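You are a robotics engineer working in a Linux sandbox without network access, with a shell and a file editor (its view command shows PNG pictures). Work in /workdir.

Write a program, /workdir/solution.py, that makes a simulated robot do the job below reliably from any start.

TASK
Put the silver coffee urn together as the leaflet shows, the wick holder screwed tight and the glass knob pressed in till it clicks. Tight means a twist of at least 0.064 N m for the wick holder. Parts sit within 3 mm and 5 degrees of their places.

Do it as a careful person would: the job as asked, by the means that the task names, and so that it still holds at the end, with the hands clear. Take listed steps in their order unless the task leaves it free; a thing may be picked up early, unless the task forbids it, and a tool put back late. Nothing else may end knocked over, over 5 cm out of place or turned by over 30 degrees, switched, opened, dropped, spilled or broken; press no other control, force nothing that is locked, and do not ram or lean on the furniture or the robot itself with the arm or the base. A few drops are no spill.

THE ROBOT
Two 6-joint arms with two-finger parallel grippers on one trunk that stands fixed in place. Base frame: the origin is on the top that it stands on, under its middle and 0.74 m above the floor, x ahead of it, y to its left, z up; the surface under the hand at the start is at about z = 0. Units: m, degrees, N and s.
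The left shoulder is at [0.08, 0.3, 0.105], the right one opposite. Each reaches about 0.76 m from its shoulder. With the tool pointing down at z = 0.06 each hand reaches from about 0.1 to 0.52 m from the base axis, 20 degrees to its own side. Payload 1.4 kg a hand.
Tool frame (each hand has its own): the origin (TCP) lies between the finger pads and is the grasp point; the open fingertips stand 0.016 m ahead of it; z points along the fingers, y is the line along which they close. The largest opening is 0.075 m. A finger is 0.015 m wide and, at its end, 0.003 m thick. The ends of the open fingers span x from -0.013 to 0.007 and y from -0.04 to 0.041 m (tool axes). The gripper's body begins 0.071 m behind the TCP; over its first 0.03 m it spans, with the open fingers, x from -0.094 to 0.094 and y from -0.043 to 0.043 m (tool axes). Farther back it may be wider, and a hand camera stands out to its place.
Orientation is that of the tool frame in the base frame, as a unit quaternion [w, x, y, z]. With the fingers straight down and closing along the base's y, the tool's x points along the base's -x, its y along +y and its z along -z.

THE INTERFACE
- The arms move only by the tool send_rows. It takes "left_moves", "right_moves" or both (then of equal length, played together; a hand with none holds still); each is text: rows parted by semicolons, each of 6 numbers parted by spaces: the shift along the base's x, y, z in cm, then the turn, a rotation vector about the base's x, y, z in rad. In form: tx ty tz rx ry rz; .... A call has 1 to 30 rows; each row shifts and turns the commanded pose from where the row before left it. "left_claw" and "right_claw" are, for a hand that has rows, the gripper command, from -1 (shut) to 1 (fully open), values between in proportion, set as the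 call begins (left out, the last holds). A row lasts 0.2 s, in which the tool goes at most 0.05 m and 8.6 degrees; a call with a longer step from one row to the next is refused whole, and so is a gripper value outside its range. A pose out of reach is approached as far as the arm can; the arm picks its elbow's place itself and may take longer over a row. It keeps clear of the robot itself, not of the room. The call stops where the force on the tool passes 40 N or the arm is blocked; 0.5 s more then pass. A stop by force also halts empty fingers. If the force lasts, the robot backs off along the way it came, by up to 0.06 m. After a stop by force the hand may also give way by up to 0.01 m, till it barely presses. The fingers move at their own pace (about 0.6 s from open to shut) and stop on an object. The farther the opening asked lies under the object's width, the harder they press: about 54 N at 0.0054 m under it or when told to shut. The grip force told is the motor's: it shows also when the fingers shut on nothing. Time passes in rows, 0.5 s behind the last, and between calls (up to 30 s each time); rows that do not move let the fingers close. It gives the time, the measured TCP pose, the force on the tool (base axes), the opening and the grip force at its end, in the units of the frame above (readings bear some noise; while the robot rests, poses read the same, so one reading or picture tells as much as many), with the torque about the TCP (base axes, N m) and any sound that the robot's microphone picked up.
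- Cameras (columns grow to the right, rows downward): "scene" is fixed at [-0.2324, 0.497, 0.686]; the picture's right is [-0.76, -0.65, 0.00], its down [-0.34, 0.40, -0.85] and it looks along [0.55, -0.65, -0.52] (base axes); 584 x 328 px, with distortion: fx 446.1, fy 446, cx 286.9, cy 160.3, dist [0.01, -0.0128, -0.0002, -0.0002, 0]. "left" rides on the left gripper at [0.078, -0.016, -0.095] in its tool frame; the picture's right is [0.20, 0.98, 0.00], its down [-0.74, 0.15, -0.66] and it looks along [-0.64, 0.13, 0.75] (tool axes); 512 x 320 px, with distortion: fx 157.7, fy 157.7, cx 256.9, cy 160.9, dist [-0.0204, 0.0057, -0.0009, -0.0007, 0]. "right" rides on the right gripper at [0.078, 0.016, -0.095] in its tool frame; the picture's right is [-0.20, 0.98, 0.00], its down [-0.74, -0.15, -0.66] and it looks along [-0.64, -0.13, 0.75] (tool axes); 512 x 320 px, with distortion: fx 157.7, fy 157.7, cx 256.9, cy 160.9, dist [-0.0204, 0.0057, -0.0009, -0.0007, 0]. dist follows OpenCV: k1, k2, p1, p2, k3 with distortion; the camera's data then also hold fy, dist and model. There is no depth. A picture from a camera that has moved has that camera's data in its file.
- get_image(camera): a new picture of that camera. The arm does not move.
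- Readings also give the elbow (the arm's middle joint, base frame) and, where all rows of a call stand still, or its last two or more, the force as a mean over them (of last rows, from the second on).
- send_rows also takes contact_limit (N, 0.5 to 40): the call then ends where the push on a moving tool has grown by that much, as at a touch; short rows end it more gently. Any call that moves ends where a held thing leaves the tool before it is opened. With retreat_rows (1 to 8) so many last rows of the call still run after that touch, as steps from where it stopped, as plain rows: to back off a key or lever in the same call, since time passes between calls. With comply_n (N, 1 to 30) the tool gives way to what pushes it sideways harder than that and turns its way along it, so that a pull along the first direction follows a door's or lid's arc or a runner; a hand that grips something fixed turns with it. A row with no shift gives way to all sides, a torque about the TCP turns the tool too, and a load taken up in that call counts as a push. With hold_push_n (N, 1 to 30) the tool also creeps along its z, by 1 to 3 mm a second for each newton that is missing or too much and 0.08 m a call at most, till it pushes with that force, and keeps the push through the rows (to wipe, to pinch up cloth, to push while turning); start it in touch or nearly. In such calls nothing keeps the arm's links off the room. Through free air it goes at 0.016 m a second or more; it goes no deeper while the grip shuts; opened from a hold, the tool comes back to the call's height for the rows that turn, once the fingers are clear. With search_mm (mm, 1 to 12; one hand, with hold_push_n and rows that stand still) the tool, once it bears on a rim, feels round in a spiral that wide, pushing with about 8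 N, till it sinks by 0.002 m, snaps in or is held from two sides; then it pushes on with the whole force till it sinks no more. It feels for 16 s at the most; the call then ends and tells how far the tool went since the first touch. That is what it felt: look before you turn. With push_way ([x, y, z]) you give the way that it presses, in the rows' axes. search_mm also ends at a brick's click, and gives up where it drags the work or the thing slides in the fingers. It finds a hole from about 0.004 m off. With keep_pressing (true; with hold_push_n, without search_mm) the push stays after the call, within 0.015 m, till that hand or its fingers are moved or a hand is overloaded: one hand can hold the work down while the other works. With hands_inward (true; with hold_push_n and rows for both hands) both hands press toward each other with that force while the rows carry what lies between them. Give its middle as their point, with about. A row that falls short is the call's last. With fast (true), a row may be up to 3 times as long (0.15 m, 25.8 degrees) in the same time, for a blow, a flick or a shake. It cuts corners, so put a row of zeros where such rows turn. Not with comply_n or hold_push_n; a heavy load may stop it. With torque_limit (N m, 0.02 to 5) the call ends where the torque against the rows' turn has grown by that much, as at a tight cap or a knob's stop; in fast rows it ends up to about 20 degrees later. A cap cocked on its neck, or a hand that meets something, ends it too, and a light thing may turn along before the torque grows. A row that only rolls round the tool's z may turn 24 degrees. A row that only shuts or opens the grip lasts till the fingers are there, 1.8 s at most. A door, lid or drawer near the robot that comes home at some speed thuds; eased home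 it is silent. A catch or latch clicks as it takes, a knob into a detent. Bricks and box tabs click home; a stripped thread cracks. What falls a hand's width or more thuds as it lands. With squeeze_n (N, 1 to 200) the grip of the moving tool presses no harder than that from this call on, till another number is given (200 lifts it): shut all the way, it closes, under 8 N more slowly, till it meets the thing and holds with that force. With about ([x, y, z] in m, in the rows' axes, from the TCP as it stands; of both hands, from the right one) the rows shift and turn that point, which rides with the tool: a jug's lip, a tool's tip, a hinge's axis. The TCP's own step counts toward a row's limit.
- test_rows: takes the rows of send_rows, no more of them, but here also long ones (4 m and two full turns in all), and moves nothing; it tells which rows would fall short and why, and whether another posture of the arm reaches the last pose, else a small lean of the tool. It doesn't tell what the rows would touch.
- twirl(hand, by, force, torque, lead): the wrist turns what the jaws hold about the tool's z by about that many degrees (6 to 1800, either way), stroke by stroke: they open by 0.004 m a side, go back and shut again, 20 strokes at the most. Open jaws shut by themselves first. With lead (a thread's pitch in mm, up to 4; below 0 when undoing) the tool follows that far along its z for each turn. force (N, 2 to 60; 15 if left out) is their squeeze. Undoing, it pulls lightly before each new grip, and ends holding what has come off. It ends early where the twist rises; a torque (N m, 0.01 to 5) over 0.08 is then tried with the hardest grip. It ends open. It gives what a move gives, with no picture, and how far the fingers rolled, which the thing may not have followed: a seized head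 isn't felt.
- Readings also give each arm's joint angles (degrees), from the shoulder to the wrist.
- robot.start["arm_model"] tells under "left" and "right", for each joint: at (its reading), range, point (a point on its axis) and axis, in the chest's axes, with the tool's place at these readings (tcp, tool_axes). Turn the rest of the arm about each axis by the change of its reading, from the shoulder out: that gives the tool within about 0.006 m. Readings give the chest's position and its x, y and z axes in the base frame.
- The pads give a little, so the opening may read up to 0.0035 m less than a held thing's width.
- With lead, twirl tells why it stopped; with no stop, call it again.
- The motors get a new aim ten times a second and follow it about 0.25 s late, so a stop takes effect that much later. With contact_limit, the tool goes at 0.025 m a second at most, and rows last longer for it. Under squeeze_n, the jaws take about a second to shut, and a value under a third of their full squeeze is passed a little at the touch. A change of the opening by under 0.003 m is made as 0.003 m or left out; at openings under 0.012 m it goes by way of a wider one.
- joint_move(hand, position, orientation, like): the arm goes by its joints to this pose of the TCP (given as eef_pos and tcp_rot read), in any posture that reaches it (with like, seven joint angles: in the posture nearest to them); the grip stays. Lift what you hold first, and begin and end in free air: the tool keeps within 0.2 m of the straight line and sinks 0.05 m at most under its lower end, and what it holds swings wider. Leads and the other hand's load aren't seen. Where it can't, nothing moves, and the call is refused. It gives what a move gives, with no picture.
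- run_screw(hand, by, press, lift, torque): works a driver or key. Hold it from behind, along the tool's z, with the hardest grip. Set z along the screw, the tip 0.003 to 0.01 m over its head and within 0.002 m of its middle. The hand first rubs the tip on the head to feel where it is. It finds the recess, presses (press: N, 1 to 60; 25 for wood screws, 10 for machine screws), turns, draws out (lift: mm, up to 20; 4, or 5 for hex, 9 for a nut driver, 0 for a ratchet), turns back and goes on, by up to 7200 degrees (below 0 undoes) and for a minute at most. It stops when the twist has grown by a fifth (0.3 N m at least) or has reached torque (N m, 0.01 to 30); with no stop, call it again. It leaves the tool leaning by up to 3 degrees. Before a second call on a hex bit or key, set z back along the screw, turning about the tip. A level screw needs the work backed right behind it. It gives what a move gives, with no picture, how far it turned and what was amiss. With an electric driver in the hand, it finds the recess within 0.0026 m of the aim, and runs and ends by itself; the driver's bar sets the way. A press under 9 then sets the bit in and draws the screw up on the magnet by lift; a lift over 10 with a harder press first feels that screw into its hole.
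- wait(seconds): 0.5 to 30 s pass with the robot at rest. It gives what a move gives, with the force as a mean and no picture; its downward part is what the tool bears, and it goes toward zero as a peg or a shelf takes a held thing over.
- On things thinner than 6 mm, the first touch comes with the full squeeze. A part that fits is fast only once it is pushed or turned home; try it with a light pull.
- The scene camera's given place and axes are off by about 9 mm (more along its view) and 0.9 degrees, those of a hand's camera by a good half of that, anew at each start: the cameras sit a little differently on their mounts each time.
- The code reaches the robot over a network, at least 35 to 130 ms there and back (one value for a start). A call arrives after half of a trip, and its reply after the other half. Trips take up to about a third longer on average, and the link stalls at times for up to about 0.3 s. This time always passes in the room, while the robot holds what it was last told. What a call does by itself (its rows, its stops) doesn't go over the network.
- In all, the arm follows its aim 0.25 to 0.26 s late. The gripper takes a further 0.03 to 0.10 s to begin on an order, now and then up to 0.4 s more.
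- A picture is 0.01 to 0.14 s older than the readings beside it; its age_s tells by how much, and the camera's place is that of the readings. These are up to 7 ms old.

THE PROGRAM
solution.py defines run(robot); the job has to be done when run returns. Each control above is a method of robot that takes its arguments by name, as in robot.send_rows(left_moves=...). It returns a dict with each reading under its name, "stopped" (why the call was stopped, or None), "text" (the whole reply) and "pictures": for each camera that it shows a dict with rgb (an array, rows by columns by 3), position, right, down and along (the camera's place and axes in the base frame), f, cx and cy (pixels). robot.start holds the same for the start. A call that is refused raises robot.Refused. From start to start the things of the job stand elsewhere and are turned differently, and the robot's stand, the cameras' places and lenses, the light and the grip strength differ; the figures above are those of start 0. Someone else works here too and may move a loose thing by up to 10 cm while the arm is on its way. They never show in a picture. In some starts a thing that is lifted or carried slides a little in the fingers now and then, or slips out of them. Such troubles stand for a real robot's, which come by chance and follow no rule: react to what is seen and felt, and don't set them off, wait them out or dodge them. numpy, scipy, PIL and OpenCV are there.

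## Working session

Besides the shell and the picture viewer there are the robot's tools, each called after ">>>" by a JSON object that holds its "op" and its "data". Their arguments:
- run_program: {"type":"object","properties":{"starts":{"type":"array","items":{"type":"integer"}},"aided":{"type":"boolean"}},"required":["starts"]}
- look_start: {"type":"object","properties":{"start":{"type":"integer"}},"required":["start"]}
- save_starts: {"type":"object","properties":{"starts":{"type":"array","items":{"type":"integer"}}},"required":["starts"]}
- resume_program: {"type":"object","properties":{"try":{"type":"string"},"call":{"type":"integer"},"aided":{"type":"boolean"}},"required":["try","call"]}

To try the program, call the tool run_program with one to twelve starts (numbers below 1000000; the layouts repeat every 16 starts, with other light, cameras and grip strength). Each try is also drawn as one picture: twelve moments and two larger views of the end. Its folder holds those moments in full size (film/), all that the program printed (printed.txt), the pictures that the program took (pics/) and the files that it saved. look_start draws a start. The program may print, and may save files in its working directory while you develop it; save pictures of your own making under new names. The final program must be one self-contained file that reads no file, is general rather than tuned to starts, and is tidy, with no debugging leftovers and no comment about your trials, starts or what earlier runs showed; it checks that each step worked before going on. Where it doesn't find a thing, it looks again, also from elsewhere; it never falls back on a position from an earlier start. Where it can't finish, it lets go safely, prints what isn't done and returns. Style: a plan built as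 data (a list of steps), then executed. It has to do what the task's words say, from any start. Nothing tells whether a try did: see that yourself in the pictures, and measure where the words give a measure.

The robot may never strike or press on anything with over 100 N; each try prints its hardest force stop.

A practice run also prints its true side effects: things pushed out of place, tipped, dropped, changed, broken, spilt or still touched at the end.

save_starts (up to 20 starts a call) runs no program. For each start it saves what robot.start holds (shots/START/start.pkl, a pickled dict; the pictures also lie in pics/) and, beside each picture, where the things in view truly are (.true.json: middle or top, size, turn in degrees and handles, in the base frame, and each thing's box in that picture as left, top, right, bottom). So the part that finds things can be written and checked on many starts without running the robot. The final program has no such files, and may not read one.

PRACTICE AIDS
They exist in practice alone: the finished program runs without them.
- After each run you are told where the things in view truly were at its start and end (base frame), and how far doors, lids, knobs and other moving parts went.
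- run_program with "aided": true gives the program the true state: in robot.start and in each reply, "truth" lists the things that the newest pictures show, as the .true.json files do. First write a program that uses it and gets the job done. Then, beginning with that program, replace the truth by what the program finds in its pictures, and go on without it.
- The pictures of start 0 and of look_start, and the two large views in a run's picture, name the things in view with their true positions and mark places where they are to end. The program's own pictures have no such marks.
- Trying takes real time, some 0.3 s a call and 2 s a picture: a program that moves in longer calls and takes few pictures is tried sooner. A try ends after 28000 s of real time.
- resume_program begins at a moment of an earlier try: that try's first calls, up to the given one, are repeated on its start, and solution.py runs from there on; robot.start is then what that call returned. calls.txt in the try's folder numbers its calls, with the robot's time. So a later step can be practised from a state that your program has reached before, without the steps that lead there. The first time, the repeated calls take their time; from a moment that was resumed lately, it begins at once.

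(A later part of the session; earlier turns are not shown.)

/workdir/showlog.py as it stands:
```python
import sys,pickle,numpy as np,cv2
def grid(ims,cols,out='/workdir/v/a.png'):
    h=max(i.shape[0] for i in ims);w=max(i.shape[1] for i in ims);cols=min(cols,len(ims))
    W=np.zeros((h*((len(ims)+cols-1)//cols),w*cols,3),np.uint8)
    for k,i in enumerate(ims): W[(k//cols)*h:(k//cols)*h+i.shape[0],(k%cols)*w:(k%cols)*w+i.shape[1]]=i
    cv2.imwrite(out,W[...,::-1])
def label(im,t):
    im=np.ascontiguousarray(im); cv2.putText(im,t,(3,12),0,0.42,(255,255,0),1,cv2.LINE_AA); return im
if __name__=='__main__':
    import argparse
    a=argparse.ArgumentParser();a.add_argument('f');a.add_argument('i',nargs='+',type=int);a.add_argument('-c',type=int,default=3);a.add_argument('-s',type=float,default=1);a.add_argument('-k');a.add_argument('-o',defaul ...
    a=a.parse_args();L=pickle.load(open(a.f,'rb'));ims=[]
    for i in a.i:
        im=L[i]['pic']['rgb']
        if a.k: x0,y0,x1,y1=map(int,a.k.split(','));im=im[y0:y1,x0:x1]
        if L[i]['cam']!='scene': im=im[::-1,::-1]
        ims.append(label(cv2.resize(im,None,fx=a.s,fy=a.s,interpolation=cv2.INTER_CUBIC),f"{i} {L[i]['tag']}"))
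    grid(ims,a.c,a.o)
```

```bash
cd /workdir && cat dev/plan.py dev/harness.py dev/x1.py h5.py lg.sh lf.py
```

```text
from scene import *  #DEV

# ----------------------------------------------------------------- planning
Grip = namedtuple("Grip", "span height depth offset pitch squeeze")
Grasp = namedtuple("Grasp", "grip spin pitch side")
# In mm: the width gripped, the height of the grip on the part, how far past the TCP it lies on the pads and how far
# from the part's axis; then the best pitch of the fingers (degrees) and the squeeze (N). A part is put in with its
# first grip; the second serves to stand it up.
GRIPS = {
    "burner": [Grip(44.8, 12.5, 11.5, 0, 5, 30)],
    "wick holder": [Grip(26, 6.5, 12, 0, 0, 30)],
    "stand": [Grip(5.5, 56, 5, 33.2, 10, 200), Grip(5.3, 2.7, 5, 46.5, 150, 200)],
    "pot": [Grip(3.2, 81, 3, 41.3, 20, 200)],
    "stem": [Grip(5.2, 81, 8, 0, 35, 200), Grip(5.2, 54, 13, 0, 60, 200)],
    "basket": [Grip(13, 25, 8, 0, 30, 200), Grip(60, 16, 6, 0, 60, 20)],
    "spreader": [Grip(13, 11, 12, 0, 20, 200), Grip(62, 1.5, 12, 0, 120, 20)],
    "lid": [Grip(26.6, 29.5, 12, 0, 25, 200)],
    "knob": [Grip(26.6, 15, 11, 0, 25, 30)],
}
HOVER, LEEWAY, HANDY = 0.045, 0.015, 0.28


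def opening(grip, slack=0.014):
    return min(grip.span / 1000 + slack, WIDEST)


def carried(hand):
    return (hand.held, hand.hold) if hand.held else None


def cheapest(options, *stages):
    """The best of some (price, thing) once each stage has added its price. Stages are asked only where it matters."""
    queue = sorted((price, k, 0, thing) for k, (price, thing) in enumerate(options))
    while queue and queue[0][0] < np.inf:
        price, k, done, thing = heapq.heappop(queue)
        if done == len(stages):
            return price, thing
        heapq.heappush(queue, (price + stages[done](thing), k, done + 1, thing))
    return np.inf, None


def route(scene, hand, goal, width):
    """Legs of joint angles that lead to the goal clear of everything, and low where a part is carried."""
    start, load = hand.joints, carried(hand)
    needed = np.minimum(np.minimum(scene.gaps(hand, [start], width, load), scene.gaps(hand, [goal], width, load)) - 0.002, LEEWAY)

    def free(a, b):
        path = hand.arc(a, b, 0.015)
        return all(np.all(scene.gaps(hand, part, width, load) >= needed) for part in (path[len(path) // 2 % 5::5], path)) and hand.allows(a, b)

    def price(*stops):
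        heights = np.array([forward(hand.name, joints)[2, 3] if load else 0 for joints in stops])
        return np.linalg.norm(np.diff(stops, axis=0) * (3, 3, 3, 1.5, 1, 0.7), axis=1) @ (1 + 12 * (heights[1:] + heights[:-1]))

    if free(start, goal):
        return [goal]
    random, vias = np.random.default_rng(0), []
    for spread in np.linspace(0.15, 1, 700):
        near = hand.pose_at(start + random.uniform(-0.1, 1.1) * (goal - start))
        aside, rise = spread * random.normal(0, 0.07, 2), spread * random.uniform(0, 0.25)
        heading = hand.bearing(near[:3, 3])
        turn = rot("z", heading + spread * random.normal(0, 30)) @ rot("y", spread * random.uniform(-50, 15)) @ rot("z", -heading)
        joints = hand.solve(frame(turn @ near[:3, :3], near[:3, 3] + (*aside, rise)), 3)
        if joints is not None and np.all(scene.gaps(hand, [joints], width, load) >= needed + 0.005):
            vias.append(joints)
    for via in sorted(vias, key=lambda via: price(start, via, goal)):
        if free(start, via) and free(via, goal):
            return [via, goal]
    outward, inward = [via for via in vias[::2] if free(start, via)], [via for via in vias[1::2] if free(via, goal)]
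    for pair in sorted(product(outward[-40:], inward[-40:]), key=lambda pair: price(start, *pair, goal))[::3]:
        if free(*pair):
            return [*pair, goal]
    raise NoWay(f"the {hand.name} arm has no clear way")


def strain(scene, hand, start, tool, width, ignore=(), strict=True):
    """How awkward it is for the hand to come straight from a start to a pose; infinite if it can't."""
    room, margin = (4, 0.0005) if strict else (1, -0.002)
    if hand.solve(tool, room) is None or hand.solve(start, room) is None:
        return np.inf
    path = hand.line(start, tool, 0.012)
    gaps = scene.gaps(hand, path, width, None, ignore) if path else -np.ones(1)
    if gaps.min() < margin:
        return np.inf
    crowding = np.sum(np.maximum(1 - gaps / LEEWAY, 0)**2)
    return 3 * crowding + 2 * max(1 - min(map(hand.room, path)) / 10, 0)**2 + (path[-1][4] / 45)**2 + (path[-1][5] / 100)**2


def veto(hand, start, tool, spare=0.004):
    """Infinite if the robot wouldn't let the hand come from a start to a pose, with a little to spare."""
    inward = -spare * rot("z", hand.bearing(tool[:3, 3]))[:, 0]
    ends = [hand.solve(frame(None, inward) @ pose, 0) for pose in (start, lifted(tool, -spare))]
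    return 0 if all(joints is not None for joints in ends) and hand.allows(*ends) else np.inf


def grasp_pose(grasp):
    """The tool's pose in the part's frame."""
    grip = grasp.grip
    on_part = frame(rot("z", grasp.spin)) @ frame(tool_axes(0, grasp.pitch), (0, grasp.side * grip.offset / 1000, grip.height / 1000))
    return on_part @ frame(None, (0.001, 0, -grip.depth / 1000))


def approach(pose, grasp, distance):
    """The tool's pose, some way short of a grasp: above it, or along the part's axis where a finger goes inside a rim."""
    way = np.sign(np.cos(np.radians(grasp.pitch))) * pose[:3, 2] if grasp.grip.offset else UP
    return lifted(pose @ grasp_pose(grasp), distance, way)


def grasps(name, pose, direct):
    """Priced grasps from above: those with which a part can be put in directly, or else all."""
    downhill, options = np.degrees(np.arctan2(-pose[2, 1], -pose[2, 0])), []
    for grip in GRIPS[name][:1] if direct else GRIPS[name]:
        pitches = grip.pitch + (np.arange(-35, 31, 5) if direct else np.arange(-180, 180, 10))
        for spin, pitch, side in product(range(0, 360, 10), pitches, (1, -1) if grip.offset else (1,)):
            _, across, ahead = pose[2, :3] @ rot("z", downhill + spin) @ tool_axes(0, pitch)
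            if ahead < -0.25 and abs(across) < 0.43:
                options.append((np.log1p(((pitch - grip.pitch) / 15)**2) + 6 * across**2, Grasp(grip, downhill + spin, pitch, side)))
    return options


def best_placing(scene, hand, grip, hold, targets, rise, strict=True):
    """The price of setting a part down at the best of some priced targets, and that target."""
    def ends(target):
        return lifted(target, rise) @ inverse(hold), target @ inverse(hold)

    return cheapest(targets, lambda target: strain(scene, hand, *ends(target), opening(grip, 0.009), strict=strict),
                    lambda target: veto(hand, *ends(target), 0.004 if strict else 0.001))


def best_grasp(scene, hand, name, direct, targets_for, rise):
    """The grasp that suits both taking a part and setting it down at one of the targets for that hold, or None."""
    pose, others, placings = scene.poses[name], scene.without(name), {}

    def ends(grasp):
        return approach(pose, grasp, HOVER), approach(pose, grasp, 0)

    def placing(grasp):
        kind, hold = grasp._replace(spin=round(grasp.spin) % 90 if name == "pot" else 0), inverse(grasp_pose(grasp))
        if kind not in placings:
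            placings[kind] = best_placing(others, hand, grasp.grip, hold, targets_for(hold), rise)[0]
        return placings[kind]

    return cheapest(grasps(name, pose, direct), lambda grasp: strain(scene, hand, *ends(grasp), opening(grasp.grip)),
                    placing, lambda grasp: veto(hand, *ends(grasp)))[1]


def free_spots(scene, places, name, user):
    """Spots among the places where parts have stood, priced by how handy they are for a hand, how crowded and how near the board's edge."""
    spots = []
    for k, place in enumerate(places):
        board = np.mean([other for other in places if np.linalg.norm(other - place) < 0.19], 0)
        for spot in [board, (board + place) / 2] + [(place + other) / 2 for other in places[k:] if np.linalg.norm(other - place) < 0.19]:
            clearance = scene.clearance(name, frame(None, spot))
            if clearance > 0.006 and all(np.linalg.norm(spot - other) > 0.01 for _, other in spots):
                reach = np.linalg.norm((spot - arm_base(user.name))[:2])
                spots.append((((reach - HANDY) / 0.08)**2 + 2 - clearance / 0.03 + np.sum((spot - board)**2) / 0.05**2, spot))
    return spots


def spot_targets(hand, name, hold, spots, limit):
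    """Priced poses, tilted less than a limit, in which a held part could be set down: the more upright the better, and best as it will rest.
    One that won't stand yet is best laid across the arm, where the wrist can lean either way."""
    targets, rests = [], np.array(SHAPES[name].resting_tilts())
    for turn, pitch in product(range(-90, 91, 30), range(-50, 71, 5)):
        turned = frame(tool_axes(turn, pitch) @ hold[:3, :3])
        laid = SHAPES[name].laid((levelled(turned) if slant(turned) < 4 else turned)[:3, :3], np.zeros(3))
        tilt = slant(laid)
        awkward = tilt / 6 + (tilt > 20) * np.abs(rests - tilt).min() / 2 + (tilt > 40) * (90 - abs(turn)) / 10
        if tilt < limit:
            targets += [(price + awkward, frame(rot("z", hand.bearing(spot)), spot) @ laid) for price, spot in spots]
    return targets


def stations(scene, hand, name, wishes, width, aims):
    """Joint angles for a good look at a part, one set for each wished turn and pitch; aims are its places in the tool's frame."""
    shape, pose, chosen = SHAPES[name], scene.poses[name], []
    top = middle_of(name, pose) + 0.3 * shape.height * UP
    marks = apply(pose, shape.skin[::len(shape.skin) // 25])
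    screens = [(other, inverse(place)) for other, place in scene.screens(name) if np.linalg.norm(place[:2, 3] - top[:2]) < 0.15]
    options = [(turn, pitch, aim[2] - aims[0][2], frame(tool_axes(hand.bearing(top) + turn, pitch), top) @ frame(None, -aim))
               for turn, pitch, aim in product(range(-105, 106, 15), range(-40, 61, 10), aims)]

    def blindness(tool):
        joints = hand.solve(tool, 3)
        if joints is None or scene.gaps(hand, [joints], width).min() < LEEWAY:
            return np.inf
        eye = apply(tool, hand.model.mount[:3, 3])
        hidden = np.any([other.blocks(apply(to_other, marks), apply(to_other, eye)) for other, to_other in screens] + [np.zeros(len(marks), bool)], 0)
        return 4 * hidden.mean() + sum(6 * max(1 - np.linalg.norm(eye - apply(other, hand.model.mount[:3, 3])) / 0.04, 0) for other in chosen)

    for wish in wishes:
        priced = [(25 * farther + ((turn - wish[0]) / 20)**2 + ((pitch - wish[1]) / 20)**2, tool) for turn, pitch, farther, tool in options]
        tool = cheapest(priced, blindness, lambda tool: veto(hand, lifted(tool, 0.004), tool))[1]
        if tool is None:
            break
        chosen.append(tool)
    stops = [hand.solve(tool) for tool in chosen]
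    return stops and min(stops, stops[::-1], key=lambda order: np.linalg.norm(order[0] - hand.joints))
from job import *  #DEV
import pickle, os, sys, time, traceback
np.set_printoptions(precision=1, suppress=True, linewidth=200, legacy='1.25')
LOG = open('log.txt', 'w'); os.makedirs('ov', exist_ok=True)
TRUE = {'plinth':'urn plinth','burner':'spirit burner','wick holder':'wick holder','stand':'urn stand','pot':'urn pot','stem':'pump stem','basket':'coffee basket','spreader':'spreader plate','lid':'urn lid','knob':'glass knob'}
class Spy:
    def __init__(s, robot, calls=0):
        s.robot, s.start, s.Refused, s.calls = robot, robot.start, robot.Refused, calls; s.truth = {}; s.time = 0; s.see(robot.start)
    def see(s, r):
        s.time = r.get('time_s', s.time)
        for t in r.get('truth', None) or []: s.truth[t['name']] = dict(t, call=s.calls)
        return r
    def __getattr__(s, k):
        f = getattr(s.robot, k)
        def call(**kw):
            r = f(**kw); s.calls += 1; return s.see(r)
        return call
SPY = None; FITS = []
def note(*a): print(f'[{SPY.calls} {SPY.time:.0f}s]', ' '.join(' '.join(map(str, a)).split(' ')).replace('   ', ' ').replace('  ', ' '), file=LOG, flush=True)
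USUAL = {'stopped','text','time_s','pictures','truth','chest position','chest axes'}
def note_call(hand, options):
    r = hand.link.reading; n = hand.name
    extra = {k: v for k, v in r.items() if k not in USUAL and not k.startswith(('left_', 'right_')) and 'allow a turn' not in k}
    extra = {k: v for k, v in extra.items() if not k.startswith(('stopped in', 'stops so far'))}
    if extra or r['stopped'] or 'leant' in r['text']: note('  !!', r['stopped'], extra, 'LEANT' * ('leant' in r['text']))
    print(SPY.calls, n, 'rows', options[n + '_moves'].count(';') + 1, {k: v for k, v in options.items() if 'moves' not in k}, 'tcp', hand.tool[:3, 3] * 1000, 'lag', hand.lag[:3] * 1000, 'F', r[n + '_force'], 'T', r[n + '_ft_torque'], 'w', r[n + '_grip_width'], r[n + '_grasp_force'], file=CALLS, flush=True)
    with open('calls.pkl', 'ab') as f: pickle.dump(dict(call=SPY.calls, hand=n, aim=hand.aim, motors=hand.motors, wrench=np.r_[r[n + '_force'], r[n + '_ft_torque']], stopped=r['stopped'], held=hand.held), f)
CALLS = open('moves.txt', 'w')
def note_gap(hand, goal):
    r = hand.link.reading; n = hand.name
    note('   gap', pose_gap(hand.tool, goal)[:3] * 1000, 'lag', hand.lag[:3] * 1000, 'F', r[n + '_force'], 'T', r[n + '_ft_torque'], 'w', r[n + '_grip_width'])
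def peek(*names):
    if SPY.truth: SPY.get_image(camera='scene'); note('      ', *[truth_of(n) for n in names])
def weigh(hand):
    hand.glide(hand.tool); q = hand.joints
    unit_ = (gravity_torques(hand.name, q, (1, hand.load[1])) - gravity_torques(hand.name, q, NO_LOAD)) / STIFFNESS
    lag = hand.motors - hand.aim
    return round(float(unit_ @ lag / (unit_ @ unit_)), 3), np.round(lag, 2).tolist(), np.round(unit_, 1).tolist()
def truth_of(name):
    t = SPY.truth.get(TRUE[name])
    return '' if not t else f"true@{t['call']} {np.array(t['centre']) * 1000} yaw {t['yaw']} tilt {t['tilt']}"
def overlay(v, shape, pose, eye, text, size=256):
    c = apply(inverse(eye) @ pose, shape.middle); p = v.pixels(c); h = max(30, 1.3 * np.hypot(shape.radius, shape.height / 2) * v.focal[0] / max(c[2], .03)); s = size / (2 * h)
    A = np.array([[-s, 0, size / 2 + s * p[0]], [0, -s, size / 2 + s * p[1]]])
    im = cv2.warpAffine((255 * (v.rgb / 255.)**.8).astype(np.uint8), A, (size, size), flags=cv2.INTER_CUBIC)
    P, T, w = outline(shape, pose, v, eye)
    if len(P):
        m = match_edges(v, inverse(eye) @ pose, P, T, 0.8)[2]
        for q, mm in zip(v.pixels(apply(inverse(eye) @ pose, P)) @ A[:, :2].T + A[:, 2], m): cv2.circle(im, tuple(np.int32(q * 8)), 6, (int(255 * (1 - mm)), int(255 * min(1, mm * 1.5)), 0), -1, cv2.LINE_AA, 3)
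    cv2.putText(im, text, (3, 12), 0, 0.42, (255, 255, 0), 1, cv2.LINE_AA)
    return im
def slim(v): return {k: x for k, x in vars(v).items() if k not in ('tensor', 'clues', 'usable', 'hidden', 'arm')} | dict(hand=v.arm.name)
def note_fit(job, tag, name, fit, views, before):
    held = tag == 'held'; g = pose_gap(fit.pose, before)
    note(tag, name, 'score %.2f' % fit.score, (fit.merits / (fit.sizes + 10) * 100).round(), 'at', fit.pose[:3, 3] * 1000, 'tilt %.1f' % slant(fit.pose), 'moved', g[:3] * 1000, np.degrees(g[3:]), '' if held else truth_of(name))
    k = len(FITS); FITS.append(k)
    for i, v in enumerate(views):
        cv2.imwrite(f'ov/{SPY.calls:04d}_{k:03d}_{i}.jpg', overlay(v, SHAPES[name], fit.pose, v.arm.mount if held else v.pose, f'{SPY.calls} {tag} {name} {fit.score:.2f}')[..., ::-1])
    with open('fits.pkl', 'ab') as f: pickle.dump(dict(call=SPY.calls, tag=tag, name=name, pose=fit.pose, before=before, views=[slim(v) for v in views], poses=dict(job.scene.poses), truth=dict(SPY.truth), table=job.scene.table,
        held={h.name: (h.held, h.hold) for h in job.hands}), f)
def note_knob(job, views, pose, score, lead):
    if SPY.truth: SPY.get_image(camera='scene')
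    note('KNOB tilt %.0f bearing %.0f score %.3f lead %.3f' % (slant(pose), np.degrees(np.arctan2(pose[1, 2], pose[0, 2])), score, lead), middle_of('knob', pose) * 1000, 'dist', np.array([np.linalg.norm(v.pose[:3, 3] - middle_of('knob', pose)) for v in views]) * 1000, truth_of('knob'))
    with open('fits.pkl', 'ab') as f: pickle.dump(dict(call=SPY.calls, tag='study', name='knob', pose=pose, before=job.scene.poses['knob'], views=[slim(v) for v in views], poses=dict(job.scene.poses), truth=dict(SPY.truth), table=job.scene.table), f)
def note_survey(job, views):
    for n, p in job.scene.poses.items(): note(' ', n, middle_of(n, p) * 1000, 'tilt %.1f' % slant(p), truth_of(n))
    pickle.dump(dict(views=[slim(v) for v in views], arms={h.name: vars(h.model) for h in job.hands}, poses=job.scene.poses, table=job.scene.table, truth=dict(SPY.truth)), open('survey.pkl', 'wb'))
def note_seat(job, name, base, gap, tilt):
    if np.linalg.norm(gap) < 0.03: note('SEAT', name, gap * 1000, 'tilt %.1f' % tilt, truth_of(name), '|', truth_of(base))
def checkpoint(job, tag, **extra):
    state = dict(calls=SPY.calls, extra=extra, scene=vars(job.scene), job={k: v for k, v in vars(job).items() if k not in ('link', 'scene', 'hands', 'busy')}, busy=job.busy.name, sounds=job.link.sounds,
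                 hands={h.name: ({k: v for k, v in vars(h).items() if k not in ('link', 'model', 'grip')}, vars(h.model), h.grip and tuple(h.grip)) for h in job.hands}, truth=SPY.truth)
    try: pickle.dump(state, open(f'ck_{SPY.calls}.pkl', 'wb')); note('CHECKPOINT', tag)
    except Exception as e: note('no checkpoint', e)
def begin(robot, path=None):
    global SPY
    SPY = Spy(robot)
    if not path: return Job(SPY), {}
    state = pickle.load(open(path, 'rb')); SPY.calls = state['calls']; SPY.truth = state['truth']
    job = Job.__new__(Job); job.link = Link.__new__(Link); job.link.robot, job.link.reading = SPY, robot.start; job.link.hands = {}; job.link.sounds = ''
    job.scene = Scene(); vars(job.scene).update(state['scene']); vars(job).update(state['job'])
    for n, (h, m, g) in state['hands'].items():
        hand = job.link.hands[n] = Hand.__new__(Hand); vars(hand).update(h); hand.grip = g and Grip(*g); hand.link = job.link; hand.model = ArmModel.__new__(ArmModel); vars(hand.model).update(m)
    job.hands = list(job.link.hands.values()); job.busy = job.link.hands[state['busy']]; job.link.sounds = state['sounds']
    return job, state['extra']
def do_steps(job, steps):
    for step in steps:
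        if not job.perform(*step): note('FAILED', *step); return False
        checkpoint(job, ' '.join(step))
    return True
def run(robot):
    job, _ = begin(robot)
    try: note('DONE' if do_steps(job, PLAN) else job.give_up([]))
    except Exception: note(traceback.format_exc()[-1200:])
import re,glob,sys,numpy as np,collections
for k in sys.argv[1:]:
  for f in sorted(glob.glob(f'runs/{k}_*/log.txt')):
    out=[]
    for l in open(f):
        m=re.match(r'\[(\d+) \d+s\] held (\w+)[ a-z]* score ([\d.]+).* moved \[([^]]*)\] \[([^]]*)\]',l)
        if m and m[2]!='knob':
            d=np.array(re.findall(r'-?[\d.]+',m[4]),float); r=np.array(re.findall(r'-?[\d.]+',m[5]),float)
            if np.linalg.norm(d)>2.5 or np.abs(r).max()>4: out.append(f'{m[1]} {m[2][:4]} {m[3]} ({d[0]:.0f},{d[1]:.0f},{d[2]:.0f}) r({r[0]:.0f},{r[1]:.0f})')
        m=re.match(r'\[(\d+) \d+s\] LEFT (\w+)[ a-z]* \[([^]]*)\] (.*)',l)
        if m and (m[3].strip()!='0. 0. 0.' or abs(float(m[4]))>3): out.append(f'L {m[2][:4]} {m[4]}')
    if out: print(f[5:-8],' | '.join(out)[:420])
#!/bin/bash
# lg.sh RUN lo hi [width]: log lines with call numbers in range, without gap lines
awk -v lo=$2 -v hi=$3 '{c=substr($1,2)+0} c>=lo && c<=hi' runs/$1/log.txt | grep -v -e '^\[[0-9]* [0-9]*s\]  *gap' -e CHECKPOINT | cut -c1-${4:-200}
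"""load fits.pkl / survey.pkl as Views"""
import sys,pickle,glob; sys.path.insert(0,'dev')
import scene as _s, builtins
from plan import *
import scene, scan, fit as fitm
scene.note=lambda *a:None
np.set_printoptions(precision=1,suppress=True,linewidth=200,legacy='1.25')
def arms(run):
    S=pickle.load(open(run+'/survey.pkl','rb')); A={}
    for n,m in S['arms'].items():
        a=ArmModel.__new__(ArmModel); vars(a).update(m); A[n]=a
    return A,S
def mk(d,A):
    v=View.__new__(View); vars(v).update(d); v.arm=A[d['hand']]; return prepare(v)
def fits(run,name=None,tag=None,cal=None):
    A,_=arms(cal or run); out=[]
    with open(run+'/fits.pkl','rb') as f:
        while True:
            try: r=pickle.load(f)
            except EOFError: break
            if (name is None or r['name']==name) and (tag is None or r['tag'] in tag):
                r['views']=[mk(d,A) for d in r['views']]; r['run']=run; out.append(r)
    return out
def crop(v,img,c,h,size=192,interp=cv2.INTER_CUBIC):
    p=v.pixels(c); s=size/(2*h)
    A=np.array([[-s,0,size/2+s*p[0]],[0,-s,size/2+s*p[1]]])
    return cv2.warpAffine(img,A,(size,size),flags=interp),A
```

```bash
cd /workdir && for r in runs/026_*; do echo == $r; grep -E "held knob|LEFT knob|TOUCH|SEAT knob|clicked|TROUBLE.*knob" $r/log.txt | cut -c1-170 | head -8; done
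```

```text
== runs/026_start100
[747 756s] held knob score 0.72 [67.] at [ 3.8 -0.7 28.7] tilt 149.9 moved [-2.4 -0.7 5.1] [0. 0. 0.] 
[776 764s] held knob score 0.71 [66.] at [ 3.7 -1. 28.5] tilt 149.9 moved [-0.2 -0.3 -0.2] [0. 0. 0.] 
[778 767s] held knob score 0.45 [52.] at [ 3.7 -1.1 28.6] tilt 149.9 moved [ 0. -0.1 0. ] [0. 0. 0.] 
[788 796s] LEFT knob [0. 0. 0.] -5.1
[799 804s] SEAT knob [-0.5 -0.7 -0.7] tilt 0.0 true@799 [265. 84. 187.] yaw -81.0 tilt 0 | true@799 [265. 84. 162.] yaw -64.0 tilt 0
[807 824s] TOUCH 0.6 [61.2 21.7 60.3 66.7 -0.2 0.3] 30.0
[823 838s] SEAT knob [-0.5 -1. -0.7] tilt 0.0 true@823 [265. 84. 186.] yaw -82.0 tilt 0 | true@823 [265. 84. 162.] yaw -64.0 tilt 0
== runs/026_start102
[773 837s] held knob score 0.75 [68.] at [11.3 -0.6 14.7] tilt 85.1 moved [-2.4 -0.6 5.2] [0. 0. 0.] 
[833 908s] held knob score 0.70 [66.] at [ 5.9 -0.1 24.4] tilt 154.9 moved [ 0.6 -0.1 0.4] [0. 0. 0.] 
[894 978s] held knob score 0.74 [68.] at [ 3.9 -0.7 29.5] tilt 150.1 moved [-2.1 -0.7 5.4] [0. 0. 0.] 
[924 987s] held knob score 0.68 [65.] at [ 3.5 -0.7 29.2] tilt 150.1 moved [-0.4 -0.1 -0.3] [0. 0. 0.] 
[926 990s] held knob score 0.42 [52.] at [ 3.5 0.3 31.4] tilt 150.1 moved [0.1 1. 2.2] [0. 0. 0.] 
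[935 1016s] LEFT knob [0. 0. 0.] -0.6
[946 1024s] SEAT knob [0.7 1.3 0.4] tilt 0.0 true@946 [288. 86. 189.] yaw -170.0 tilt 64 | true@946 [287. 86. 162.] yaw -58.0 tilt 0
[952 1039s] TOUCH 1.6 [58.3 23.8 58.2 67. -0. 0.1] 30.0
== runs/026_start103
[1230 1114s] held knob score 0.72 [68.] at [ 3.4 -0.8 29.1] tilt 150.1 moved [-2.6 -0.8 4.8] [0. 0. 0.] 
[1244 1122s] held knob score 0.74 [68.] at [ 2.9 -1.3 28.7] tilt 150.1 moved [-0.5 -0.5 -0.4] [0. 0. 0.] 
[1246 1125s] held knob score 0.58 [61.] at [ 3.1 -0.9 28.9] tilt 150.1 moved [0.2 0.3 0.2] [0. 0. 0.] 
[1251 1140s] LEFT knob [0. 0. 0.] -4.8
[1262 1150s] SEAT knob [-1.6 -1.3 -0.8] tilt 0.0 true@1262 [317. 89. 187.] yaw 72.0 tilt 0 | true@1262 [317. 89. 162.] yaw 111.0 tilt 0
[1269 1167s] TOUCH 0.3 [56.4 22. 61.9 60.2 -0.1 -0.2] 35.0
[1285 1182s] SEAT knob [-2. -1.7 -1.1] tilt 0.0 true@1285 [318. 89. 186.] yaw 72.0 tilt 0 | true@1285 [318. 89. 162.] yaw 111.0 tilt 0
== runs/026_start104
[774 782s] held knob score 0.76 [68.] at [ 2.5 -1.3 29.7] tilt 155.2 moved [-2.1 -1.3 5.3] [0. 0. 0.] 
[797 789s] held knob score 0.75 [67.] at [ 1.8 -1.7 29.2] tilt 155.2 moved [-0.6 -0.5 -0.5] [0. 0. 0.] 
[799 793s] held knob score 0.39 [49.] at [ 1.8 -1.4 29.2] tilt 155.2 moved [-0.1 0.3 0. ] [0. 0. 0.] 
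[808 819s] LEFT knob [0. 0. 0.] -4.6
[819 828s] SEAT knob [ 0.2 -1.4 -0.6] tilt 0.0 true@819 [217. 83. 187.] yaw -2.0 tilt 0 | true@819 [217. 83. 162.] yaw -84.0 tilt 0
[824 840s] TOUCH 0.5 [67.5 21.1 59.2 73.7 0.2 -0. ] 25.0
[839 853s] SEAT knob [ 0.1 -2.2 -0.4] tilt 0.0 true@839 [217. 83. 186.] yaw -3.0 tilt 0 | true@839 [217. 83. 162.] yaw -84.0 tilt 0
== runs/026_start106
[758 834s] held knob score 0.74 [68.] at [ 5.2 0. 24.8] tilt 155.1 moved [0. 0. 0.] [0. 0. 0.] 
[776 841s] held knob score 0.71 [67.] at [ 3.1 -0.8 30.1] tilt 155.1 moved [-2.1 -0.8 5.3] [0. 0. 0.] 
[778 844s] held knob score 0.67 [65.] at [ 3.1 -0.8 30.1] tilt 155.1 moved [0. 0. 0.] [0. 0. 0.] 
[784 862s] LEFT knob [0. 0. 0.] -5.3
[795 869s] SEAT knob [-1.5 1.1 -0.5] tilt 0.0 true@795 [ 224. -343. 187.] yaw -50.0 tilt 0 | true@795 [ 224. -343. 162.] yaw 144.0 tilt 0
[800 880s] TOUCH 0.1 [-11.9 -34.5 110.5 72.1 -0.3 -0.8] 30.0
[816 893s] SEAT knob [-1.5 0.9 -0.6] tilt 0.0 true@816 [ 224. -343. 186.] yaw -49.0 tilt 0 | true@816 [ 224. -343. 162.] yaw 144.0 tilt 0
== runs/026_start107
[850 850s] held knob score 0.76 [69.] at [ 2.3 -0.5 30.8] tilt 160.0 moved [-2.5 -0.5 5.3] [0. 0. 0.] 
[887 860s] held knob score 0.76 [70.] at [ 1.8 -1. 30.4] tilt 160.0 moved [-0.5 -0.5 -0.4] [0. 0. 0.] 
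[889 864s] held knob score 0.36 [48.] at [ 1.9 -0.8 30.5] tilt 160.0 moved [0.1 0.2 0.1] [0. 0. 0.] 
[895 882s] LEFT knob [0. 0. 0.] -4.8
[906 891s] SEAT knob [-0.4 -1.2 -0.8] tilt 0.0 true@906 [220. 17. 187.] yaw -14.0 tilt 0 | true@906 [220. 17. 162.] yaw -55.0 tilt 0
[911 903s] TOUCH 0.6 [63.8 6.3 77.9 69.7 0.4 0.5] 25.0
[926 918s] SEAT knob [-0.2 -1.7 -0.9] tilt 0.0 true@926 [220. 17. 186.] yaw -13.0 tilt 0 | true@926 [220. 17. 162.] yaw -55.0 tilt 0
== runs/026_start108
[785 792s] held knob score 0.75 [69.] at [-5.5 -0. 24.6] tilt 165.2 moved [-0.2 -0. -0.1] [0. 0. 0.] 
[849 863s] held knob score 0.67 [65.] at [10.5 -0.5 21.4] tilt 134.9 moved [ 0.4 -0.5 0.2] [0. 0. 0.] 
[917 938s] held knob score 0.70 [67.] at [ 3.6 -1.1 29.5] tilt 154.8 moved [-2.4 -1.1 5.2] [0. 0. 0.] 
[956 946s] held knob score 0.76 [70.] at [ 3.5 -1.1 29.3] tilt 154.8 moved [-0.2 -0. -0.1] [0. 0. 0.] 
[958 949s] held knob score 0.56 [61.] at [ 4.4 -1.4 31.9] tilt 154.8 moved [ 0.9 -0.3 2.6] [0. 0. 0.] 
[968 978s] LEFT knob [0. 0. 0.] -6.4
[979 986s] SEAT knob [-1.7 -1.4 -0.6] tilt 0.0 true@979 [230. 83. 187.] yaw -37.0 tilt 0 | true@979 [231. 83. 162.] yaw -140.0 tilt 0
[985 1000s] TOUCH 0.7 [66.1 16.7 66.8 65.5 -0.1 -0. ] 30.0
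== runs/026_start109
[850 933s] held knob score 0.77 [69.] at [ 3.4 -0.3 26.9] tilt 155.1 moved [-1.6 -0.3 2.8] [0. 0. 0.] 
[854 938s] held knob score 0.67 [65.] at [ 3.4 -0.3 26.9] tilt 155.1 moved [0. 0. 0.] [0. 0. 0.] 
[856 942s] held knob score 0.60 [62.] at [ 4.5 0.3 27.8] tilt 155.1 moved [1.1 0.6 0.9] [0. 0. 0.] 
[862 960s] LEFT knob [0. 0. 0.] -5.7
[873 968s] SEAT knob [-0.9 -0.7 -0.7] tilt 0.0 true@873 [269. 90. 187.] yaw 11.0 tilt 0 | true@873 [269. 90. 162.] yaw 124.0 tilt 0
[883 995s] TOUCH -0.0 [62. 22.5 59.1 67.4 0.2 -0. ] 30.0
[898 1010s] SEAT knob [-0.6 -1.4 -0.5] tilt 0.0 true@898 [269. 90. 186.] yaw 12.0 tilt 0 | true@898 [269. 90. 162.] yaw 124.0 tilt 0
== runs/026_start110
[1142 1342s] held knob score 0.77 [70.] at [ 2.7 -0.8 29.4] tilt 155.0 moved [-2.7 -0.8 5.1] [0. 0. 0.] 
[1163 1350s] held knob score 0.77 [69.] at [ 2.2 -0.8 29. ] tilt 155.0 moved [-0.5 -0. -0.3] [0. 0. 0.] 
[1165 1353s] held knob score 0.59 [61.] at [ 2.4 -0.5 29.2] tilt 155.0 moved [0.2 0.3 0.2] [0. 0. 0.] 
[1174 1379s] LEFT knob [0. 0. 0.] -5.0
[1185 1387s] SEAT knob [-0.5 -1.1 -0.3] tilt 0.0 true@1185 [266. 102. 187.] yaw -18.0 tilt 0 | true@1185 [266. 102. 162.] yaw 178.0 tilt 0
[1192 1404s] TOUCH -0.3 [63.6 23.2 57.3 68.3 -0.5 -0. ] 30.0
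[1208 1419s] SEAT knob [ 0. -2. -0.4] tilt 0.0 true@1208 [267. 102. 186.] yaw -17.0 tilt 0 | true@1208 [267. 102. 162.] yaw 178.0 tilt 0
== runs/026_start111
[713 766s] held knob score 0.68 [65.] at [ 3.6 -0.2 29.5] tilt 154.9 moved [-2.3 -0.2 5.4] [0. 0. 0.] 
[748 774s] held knob score 0.78 [70.] at [ 3. -0.9 28.9] tilt 154.9 moved [-0.6 -0.7 -0.6] [0. 0. 0.] 
[750 778s] held knob score 0.43 [52.] at [ 3.1 -0.8 29.1] tilt 154.9 moved [0.2 0.1 0.1] [0. 0. 0.] 
[755 792s] LEFT knob [0. 0. 0.] 2.0
[766 801s] SEAT knob [0.9 0.1 0.6] tilt 0.0 true@766 [273. 85. 190.] yaw -179.0 tilt 28 | true@766 [272. 85. 162.] yaw -69.0 tilt 0
[771 812s] TOUCH 2.4 [61. 20.5 61.8 66.4 -0.1 -0.2] 30.0
[783 824s] TROUBLE press knob the knob doesn't click
[785 825s] TROUBLE press knob the right arm has stopped: stopped in row 1 (right hand): the arm was blocked (hand on something outside); the commanded pose is now the mea
== runs/026_start97
[964 824s] held knob score 0.71 [67.] at [ 3.7 -0.4 28.8] tilt 150.0 moved [-3.1 -0.4 4.7] [0. 0. 0.] 
[968 829s] held knob score 0.70 [67.] at [ 3.3 0.2 28.6] tilt 150.0 moved [-0.4 0.6 -0.2] [0. 0. 0.] 
[970 833s] held knob score 0.38 [49.] at [ 3.4 -0.1 28.6] tilt 150.0 moved [ 0.1 -0.3 0. ] [0. 0. 0.] 
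[978 855s] LEFT knob [0. 0. 0.] -5.1
[989 863s] SEAT knob [-0.1 -1. -0.3] tilt 0.0 true@989 [328. 85. 187.] yaw 114.0 tilt 0 | true@989 [328. 84. 162.] yaw -69.0 tilt 0
[998 886s] TOUCH 0.3 [55.4 27.5 50.9 70.2 -0.5 -0.3] 30.0
[1013 900s] SEAT knob [ 0. -1.8 -0.8] tilt 0.0 true@1013 [328. 85. 186.] yaw 114.0 tilt 0 | true@1013 [328. 85. 162.] yaw -69.0 tilt 0
== runs/026_start98
[867 854s] held knob score 0.71 [66.] at [ 3.9 -0. 25. ] tilt 160.3 moved [0. 0. 0.] [0. 0. 0.] 
[899 865s] held knob score 0.73 [67.] at [ 1.3 -0.8 30. ] tilt 160.3 moved [-2.6 -0.8 5. ] [0. 0. 0.] 
[901 868s] held knob score 0.37 [49.] at [ 2. 0.3 32.7] tilt 160.3 moved [0.7 1.1 2.7] [0. 0. 0.] 
[906 883s] LEFT knob [0. 0. 0.] -7.9
[917 894s] SEAT knob [ 0.5 -2.2 -0.6] tilt 0.0 true@917 [215. 35. 187.] yaw -72.0 tilt 0 | true@917 [215. 35. 162.] yaw 130.0 tilt 0
[922 906s] TOUCH 0.4 [64. 10.4 73.7 69.8 0.2 0.4] 25.0
[938 922s] SEAT knob [ 0.1 -2.2 -1.1] tilt 0.0 true@938 [215. 36. 186.] yaw -72.0 tilt 0 | true@938 [215. 36. 162.] yaw 130.0 tilt 0
```

```bash
cd /workdir && for r in runs/025_* runs/026_*; do echo == $r; grep -E "LEFT wick" $r/log.txt | sed -E 's/.*LEFT wick holder//' | tr '\n' ';' | cut -c1-400; echo; done
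```

```text
== runs/025_start80
 [0. 0. 0.] 6.1; [ 1.4 -0. 0. ] 6.7; [ 0.7 -1.2 0. ] 6.7; [-0.7 -1.2 0. ] 6.7; [-1.4 -0. 0. ] 6.9; [-0.7 1.2 0. ] 7.1; [0.7 1.2 0. ] 7.2; [ 2.7 -0. 0. ] 6.3; [ 1.9 -1.9 0. ] 6.3; [ 0. -2.7 0. ] 6.6; [-1.9 -1.9 0. ] 7.1; [-2.7 -0. 0. ] 2.1;

== runs/025_start83
 [0. 0. 0.] 5.3; [ 1.4 -0. 0. ] 5.3; [ 0.7 -1.2 0. ] 4.8; [-0.7 -1.2 0. ] 5.2; [-1.4 -0. 0. ] 5.3; [-0.7 1.2 0. ] 0.4;

== runs/025_start85
 [0. 0. 0.] 0.6;

== runs/025_start86
 [0. 0. 0.] 0.4;

== runs/025_start89
 [0. 0. 0.] -0.0;

== runs/025_start90
 [0. 0. 0.] 1.2;

== runs/025_start92
 [0. 0. 0.] 0.4;

== runs/025_start93
 [0. 0. 0.] 0.4;

== runs/026_start100
 [0. 0. 0.] 1.3;

== runs/026_start102
 [0. 0. 0.] 6.6; [ 1.4 -0. 0. ] 6.4; [ 0.7 -1.2 0. ] 6.4; [-0.7 -1.2 0. ] 6.7; [-1.4 -0. 0. ] 1.8;

== runs/026_start103
 [0. 0. 0.] -0.0;

== runs/026_start104
 [0. 0. 0.] -0.3;

== runs/026_start106
 [0. 0. 0.] 5.1; [ 1.4 -0. 0. ] 5.1; [ 0.7 -1.2 0. ] 5.2; [-0.7 -1.2 0. ] 5.5; [-1.4 -0. 0. ] -0.5;

== runs/026_start107
 [0. 0. 0.] -1.2;

== runs/026_start108
 [0. 0. 0.] 5.4; [ 1.4 -0. 0. ] 6.0; [ 0.7 -1.2 0. ] 6.2; [-0.7 -1.2 0. ] 6.4; [-1.4 -0. 0. ] 2.0;

== runs/026_start109
 [0. 0. 0.] 0.7;

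== runs/026_start110
 [0. 0. 0.] -0.7;

== runs/026_start111
 [0. 0. 0.] 0.0;

== runs/026_start97
 [0. 0. 0.] 1.9;

== runs/026_start98
 [0. 0. 0.] 5.5; [ 1.4 -0. 0. ] 6.2; [ 0.7 -1.2 0. ] 6.5; [-0.7 -1.2 0. ] 6.4; [-1.4 -0. 0. ] 6.3; [-0.7 1.2 0. ] 1.8;
```

```bash
cd /workdir && for r in 025_start80 026_start102 026_start106 026_start108 026_start98 026_start100 026_start103; do echo == $r; grep -E "wick|base burner" runs/$r/log.txt | grep -E "hover|grasp|held|placing|base|SEAT|LEFT" | cut -c1-175 | sed -E 's/true@.*//' | awk 'NR<=9 || /SEAT/'; done
```

```text
== 025_start80
[177 184s] grasp wick holder right 26 pitch 0 [ 23.9 11.1 116. 52.8 0.2 -5.2]
[181 193s] hover wick holder score 0.56 [56.] at [ 289.9 -196.2 6.6] tilt 0.3 moved [-0.4 -0.5 -0.1] [0.1 0.2 0. ] 
[185 199s] held wick holder score 0.49 [49.] at [-1.2 0.1 18.1] tilt 179.5 moved [-0.4 0.1 -0.3] [-0.2 -0.3 -0. ] 
[186 199s] placing wick holder 0.59 tilt 0 [ 283.6 -298.7 30.5] [ 1.5 3.4 119.2 57.9 -0.2 -1.6]
[191 203s] held wick holder score 0.45 [45.] at [-1.2 0.5 18.2] tilt 179.3 moved [0.1 0.4 0.1] [-0.2 -0.1 -0. ] 
[191 203s] base burner score 0.50 [50.] at [ 282.9 -298.7 4.8] tilt 1.0 moved [-0.2 -0.1 -0.4] [ 0.1 0. -0. ] 
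[193 207s] held wick holder score 0.51 [51.] at [-1.1 0.5 18.4] tilt 179.4 moved [ 0.1 -0. 0.2] [-0.1 0.3 -0. ] 
[193 207s] base burner score 0.46 [46.] at [ 283.5 -299.4 4.7] tilt 1.0 moved [ 0.6 -0.7 -0.1] [-0. 0.1 -0. ] 
[196 216s] LEFT wick holder [0. 0. 0.] 6.1
[272 382s] SEAT wick holder [-2.7 0.3 2.3] tilt 1.3 
== 026_start102
[142 174s] grasp wick holder left 26 pitch -5 [-20.9 15. 112.4 57.7 2.7 -35.9]
[146 184s] hover wick holder score 0.61 [61.] at [315.5 236.3 3.7] tilt 1.3 moved [-0.2 0.5 -0.1] [ 0.1 0. -0. ] 
[150 191s] held wick holder score 0.48 [48.] at [-2.2 0.2 18.2] tilt 174.7 moved [-0. 0.2 -0. ] [ 0.7 -0.1 0.1] 
[151 191s] placing wick holder 0.69 tilt 0 [293.7 86.4 27.7] [-41.1 26. 91.3 67.8 0.1 8. ]
[154 193s] held wick holder score 0.46 [46.] at [-1.9 0.5 18.4] tilt 175.7 moved [0.2 0.3 0.2] [0. 1. 0.] 
[154 193s] base burner score 0.42 [42.] at [293.7 86.6 2. ] tilt 1.1 moved [ 0.6 0.2 -0.3] [ 0.1 0.1 -0. ] 
[156 197s] held wick holder score 0.45 [45.] at [-1.9 0.6 18.3] tilt 176.8 moved [ 0. 0.1 -0.1] [-0.1 1.1 0. ] 
[156 197s] base burner score 0.44 [44.] at [294.5 87.1 1.9] tilt 1.1 moved [ 0.8 0.5 -0.1] [ 0. 0. -0.] 
[158 203s] LEFT wick holder [0. 0. 0.] 6.6
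[193 272s] SEAT wick holder [-0.8 -0.5 0.5] tilt 0.0 
== 026_start106
[184 207s] grasp wick holder right 26 pitch -5 [ 15.7 13.3 115.1 51.8 5.7 -96.2]
[198 227s] placing wick holder 0.48 tilt 0 [ 237.7 -339.5 29.5] [-12.9 -2.4 125.7 61.2 0.3 -3.5]
[201 231s] held wick holder score 0.41 [41.] at [-1.7 0.1 18.9] tilt 174.7 moved [-0.4 0.1 -0.1] [-0.3 -0.3 -0. ] 
[201 231s] base burner score 0.49 [49.] at [ 236.9 -339.4 4.2] tilt 1.1 moved [-0.3 -0. 0. ] [-0.1 0.1 0. ] 
[203 234s] held wick holder score 0.47 [47.] at [-1.7 0. 18.7] tilt 175.7 moved [ 0. -0.1 -0.3] [0.1 1. 0. ] 
[203 234s] base burner score 0.51 [51.] at [ 237.3 -339.7 4.5] tilt 1.0 moved [ 0.3 -0.3 0.3] [0. 0. 0.] 
[207 246s] LEFT wick holder [0. 0. 0.] 5.1
[209 249s] held wick holder score 0.49 [49.] at [-1.6 -0. 18.6] tilt 176.1 moved [ 0.1 -0. -0.1] [0.1 0.3 0. ] 
[209 249s] base burner score 0.47 [47.] at [ 237.5 -339.6 4.6] tilt 1.0 moved [0.2 0.1 0.1] [0. 0. 0.] 
[242 315s] SEAT wick holder [ 0.1 -0.2 -0.5] tilt 0.0 
== 026_start108
[137 162s] grasp wick holder left 26 pitch 0 [-16.9 6.8 121.1 53.2 -0. -1.5]
[141 170s] hover wick holder score 0.57 [57.] at [283.7 234.4 6.4] tilt 1.0 moved [-0.4 -0.5 -0.1] [-0.1 0. 0. ] 
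[145 177s] held wick holder score 0.32 [32.] at [-1.3 0.2 18.8] tilt 179.4 moved [-0.3 0.2 -0.1] [ 0.4 -0.4 0. ] 
[146 177s] placing wick holder 0.53 tilt 0 [228.5 84. 31.4] [-51.8 12.8 107.7 60. 0.2 4.3]
[149 179s] held wick holder score 0.45 [45.] at [-1.3 0.2 19. ] tilt 179.1 moved [-0. 0. 0.3] [ 0.2 -0.3 0. ] 
[149 179s] base burner score 0.51 [51.] at [227.5 83.9 5.9] tilt 1.0 moved [-0.3 -0.2 -0.2] [-0.2 -0.1 0. ] 
[151 182s] held wick holder score 0.49 [49.] at [-1.5 0.2 19.1] tilt 179.1 moved [-0.1 0. 0. ] [0.1 0.2 0. ] 
[151 182s] base burner score 0.46 [46.] at [228.3 83.5 5.8] tilt 1.0 moved [ 0.8 -0.5 -0.1] [-0.2 -0.2 0. ] 
[154 192s] LEFT wick holder [0. 0. 0.] 5.4
[190 262s] SEAT wick holder [-1.3 0.3 1.9] tilt 2.6 
== 026_start98
[165 176s] grasp wick holder left 26 pitch 5 [ 2.5 -19.5 142.3 54.8 4.2 54.8]
[169 187s] hover wick holder score 0.52 [52.] at [219.2 283.7 8.2] tilt 0.6 moved [ 0.5 -0.7 0.1] [ 0.1 -0. -0. ] 
[173 193s] held wick holder score 0.34 [34.] at [-0.8 -0.1 18.1] tilt 175.0 moved [ 0.1 -0.1 -0. ] [-0.1 -0. 0. ] 
[174 193s] placing wick holder 0.73 tilt 0 [219.7 36.7 31.6] [-59.3 13.9 105.1 55.9 -0.3 -4.1]
[180 201s] held wick holder score 0.32 [32.] at [-0.5 -0. 18.3] tilt 174.6 moved [0.3 0.1 0.2] [-0.1 0.4 0. ] 
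[180 201s] base burner score 0.43 [43.] at [219.2 36.1 6.1] tilt 0.8 moved [-0.2 -0.5 -0.2] [ 0.1 -0. -0. ] 
[182 205s] held wick holder score 0.30 [30.] at [-0.5 0. 18.5] tilt 174.6 moved [0. 0. 0.2] [-0. 0.1 0. ] 
[182 205s] base burner score 0.42 [42.] at [219.7 35.9 6. ] tilt 0.8 moved [ 0.6 -0.1 -0.1] [ 0.1 0. -0. ] 
[186 217s] LEFT wick holder [0. 0. 0.] 5.5
[223 290s] SEAT wick holder [-0.8 1. 2.3] tilt 2.4 
== 026_start100
[143 171s] grasp wick holder left 26 pitch 0 [-13.8 -8.4 135.8 54.3 -0.2 -16.5]
[147 180s] hover wick holder score 0.58 [58.] at [225.2 273.5 6.8] tilt 1.5 moved [-0.1 0.4 -0.3] [-0. 0.1 0. ] 
[151 186s] held wick holder score 0.49 [49.] at [-0.7 -0.1 18.4] tilt 179.5 moved [ 0. -0.1 -0. ] [ 0.4 -0.3 0. ] 
[152 186s] placing wick holder 0.6 tilt 0 [268.8 85.9 30.5] [-46.4 17.5 101.7 61.2 0.2 -0.1]
[155 189s] held wick holder score 0.47 [47.] at [-0.8 0. 18.7] tilt 179.0 moved [-0.1 0.1 0.3] [ 0.2 -0.4 0. ] 
[155 189s] base burner score 0.45 [45.] at [268.1 85.2 5. ] tilt 1.1 moved [-0.2 -0.5 -0.1] [ 0.1 0. -0. ] 
[157 192s] held wick holder score 0.44 [44.] at [-0.8 0.1 18.6] tilt 179.0 moved [-0. 0.1 -0.1] [0.3 0.6 0. ] 
[157 192s] base burner score 0.50 [50.] at [268.2 85.2 5.1] tilt 1.0 moved [0.1 0. 0.1] [ 0.1 -0. -0. ] 
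[160 201s] LEFT wick holder [0. 0. 0.] 1.3
[171 211s] SEAT wick holder [0.1 0.1 1.7] tilt 1.9 
== 026_start103
[596 463s] grasp wick holder left 26 pitch -5 [-19.1 25.6 98.5 61.9 2.2 -32.3]
[600 473s] hover wick holder score 0.60 [60.] at [357.8 226.5 4.5] tilt 1.6 moved [-0.8 0. -0.2] [ 0.1 -0.1 -0. ] 
[605 482s] held wick holder score 0.51 [51.] at [-1.8 -0.2 17.8] tilt 175.2 moved [-0.1 -0.2 -0.2] [0.1 0.3 0. ] 
[606 482s] placing wick holder 0.75 tilt 0 [317. 89.5 30.2] [-38. 29.6 86.1 69.1 -0.4 5.5]
[609 484s] held wick holder score 0.47 [47.] at [-1.6 -0.3 18.2] tilt 175.2 moved [ 0.2 -0.1 0.4] [ 0.2 -0. 0. ] 
[609 484s] base burner score 0.41 [41.] at [316.4 90.3 4.7] tilt 1.6 moved [ 0.3 0.8 -0.3] [ 0.1 -0. -0. ] 
[611 488s] held wick holder score 0.55 [55.] at [-1.9 -0.3 18.1] tilt 175.2 moved [-0.2 0.1 -0.1] [-0. -0. -0.] 
[611 488s] base burner score 0.50 [50.] at [316.3 90.1 4.5] tilt 1.6 moved [-0. -0.1 -0.2] [-0.1 -0. 0. ] 
[617 505s] LEFT wick holder [0. 0. 0.] -0.0
[628 515s] SEAT wick holder [ 0.6 -1. 0.6] tilt 0.0 
```

```bash
cd /workdir && cat ov.py; python3 ov.py runs/025_start80 181 215 && grep -E "base burner|LEFT wick" runs/025_start80/log.txt | cut -c1-130 | sed -E 's/true@.*//' | head -40
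```

```text
import sys,glob,cv2
from showlog import grid
run=sys.argv[1]; lo,hi=(int(sys.argv[2]),int(sys.argv[3])) if len(sys.argv)>3 else (0,99999)
F=[f for f in sorted(glob.glob(run+'/ov/*.jpg')) if lo<=int(f.split('/')[-1][:4])<=hi]
grid([cv2.imread(f)[...,::-1] for f in F],int(sys.argv[4]) if len(sys.argv)>4 else 6); print(len(F))
12
[191 203s] base burner score 0.50 [50.] at [ 282.9 -298.7 4.8] tilt 1.0 moved [-0.2 -0.1 -0.4] [ 0.1 0. -0. ] 
[193 207s] base burner score 0.46 [46.] at [ 283.5 -299.4 4.7] tilt 1.0 moved [ 0.6 -0.7 -0.1] [-0. 0.1 -0. ] 
[196 216s] LEFT wick holder [0. 0. 0.] 6.1
[198 219s] base burner score 0.49 [49.] at [ 284.1 -299.2 4.7] tilt 1.1 moved [ 0.5 0.2 -0. ] [-0. 0.1 0. ] 
[200 225s] LEFT wick holder [ 1.4 -0. 0. ] 6.7
[202 228s] base burner score 0.50 [50.] at [ 284.7 -299.1 4.6] tilt 1.1 moved [ 0.6 0.1 -0.1] [-0. 0.1 0. ] 
[206 240s] LEFT wick holder [ 0.7 -1.2 0. ] 6.7
[208 242s] base burner score 0.54 [54.] at [ 284.8 -298.9 4.4] tilt 1.0 moved [ 0.1 0.2 -0.2] [ 0. 0. -0.] 
[214 260s] LEFT wick holder [-0.7 -1.2 0. ] 6.7
[216 263s] base burner score 0.49 [49.] at [ 285. -298.4 4.3] tilt 1.1 moved [ 0.2 0.5 -0.1] [-0.1 0.1 0. ] 
[222 280s] LEFT wick holder [-1.4 -0. 0. ] 6.9
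[224 283s] base burner score 0.50 [50.] at [ 285.1 -298.9 4.1] tilt 1.0 moved [ 0. -0.5 -0.1] [-0.1 0. 0. ] 
[230 300s] LEFT wick holder [-0.7 1.2 0. ] 7.1
[232 303s] base burner score 0.55 [55.] at [ 284.9 -299.  4. ] tilt 1.0 moved [-0.2 -0.1 -0.1] [-0.1 0.1 0. ] 
[237 317s] LEFT wick holder [0.7 1.2 0. ] 7.2
[239 320s] base burner score 0.54 [54.] at [ 285.2 -298.4 3.8] tilt 1.1 moved [ 0.2 0.5 -0.2] [-0. 0.1 0. ] 
[241 326s] LEFT wick holder [ 2.7 -0. 0. ] 6.3
[243 329s] base burner score 0.55 [55.] at [ 285.2 -299.1 3.7] tilt 1.0 moved [ 0. -0.6 -0.1] [-0.1 0.1 0. ] 
[245 335s] LEFT wick holder [ 1.9 -1.9 0. ] 6.3
[247 338s] base burner score 0.51 [51.] at [ 285.5 -299.2 3.7] tilt 1.0 moved [ 0.3 -0.1 -0.1] [ 0. 0.1 -0. ] 
[249 344s] LEFT wick holder [ 0. -2.7 0. ] 6.6
[251 347s] base burner score 0.55 [55.] at [ 285.5 -298.5 3.5] tilt 1.0 moved [ 0. 0.7 -0.2] [-0. 0.1 0. ] 
[253 353s] LEFT wick holder [-1.9 -1.9 0. ] 7.1
[255 356s] base burner score 0.58 [58.] at [ 285.4 -299.3 3.5] tilt 1.0 moved [-0.1 -0.9 0. ] [-0.1 0.1 0. ] 
[261 373s] LEFT wick holder [-2.7 -0. 0. ] 2.1
```

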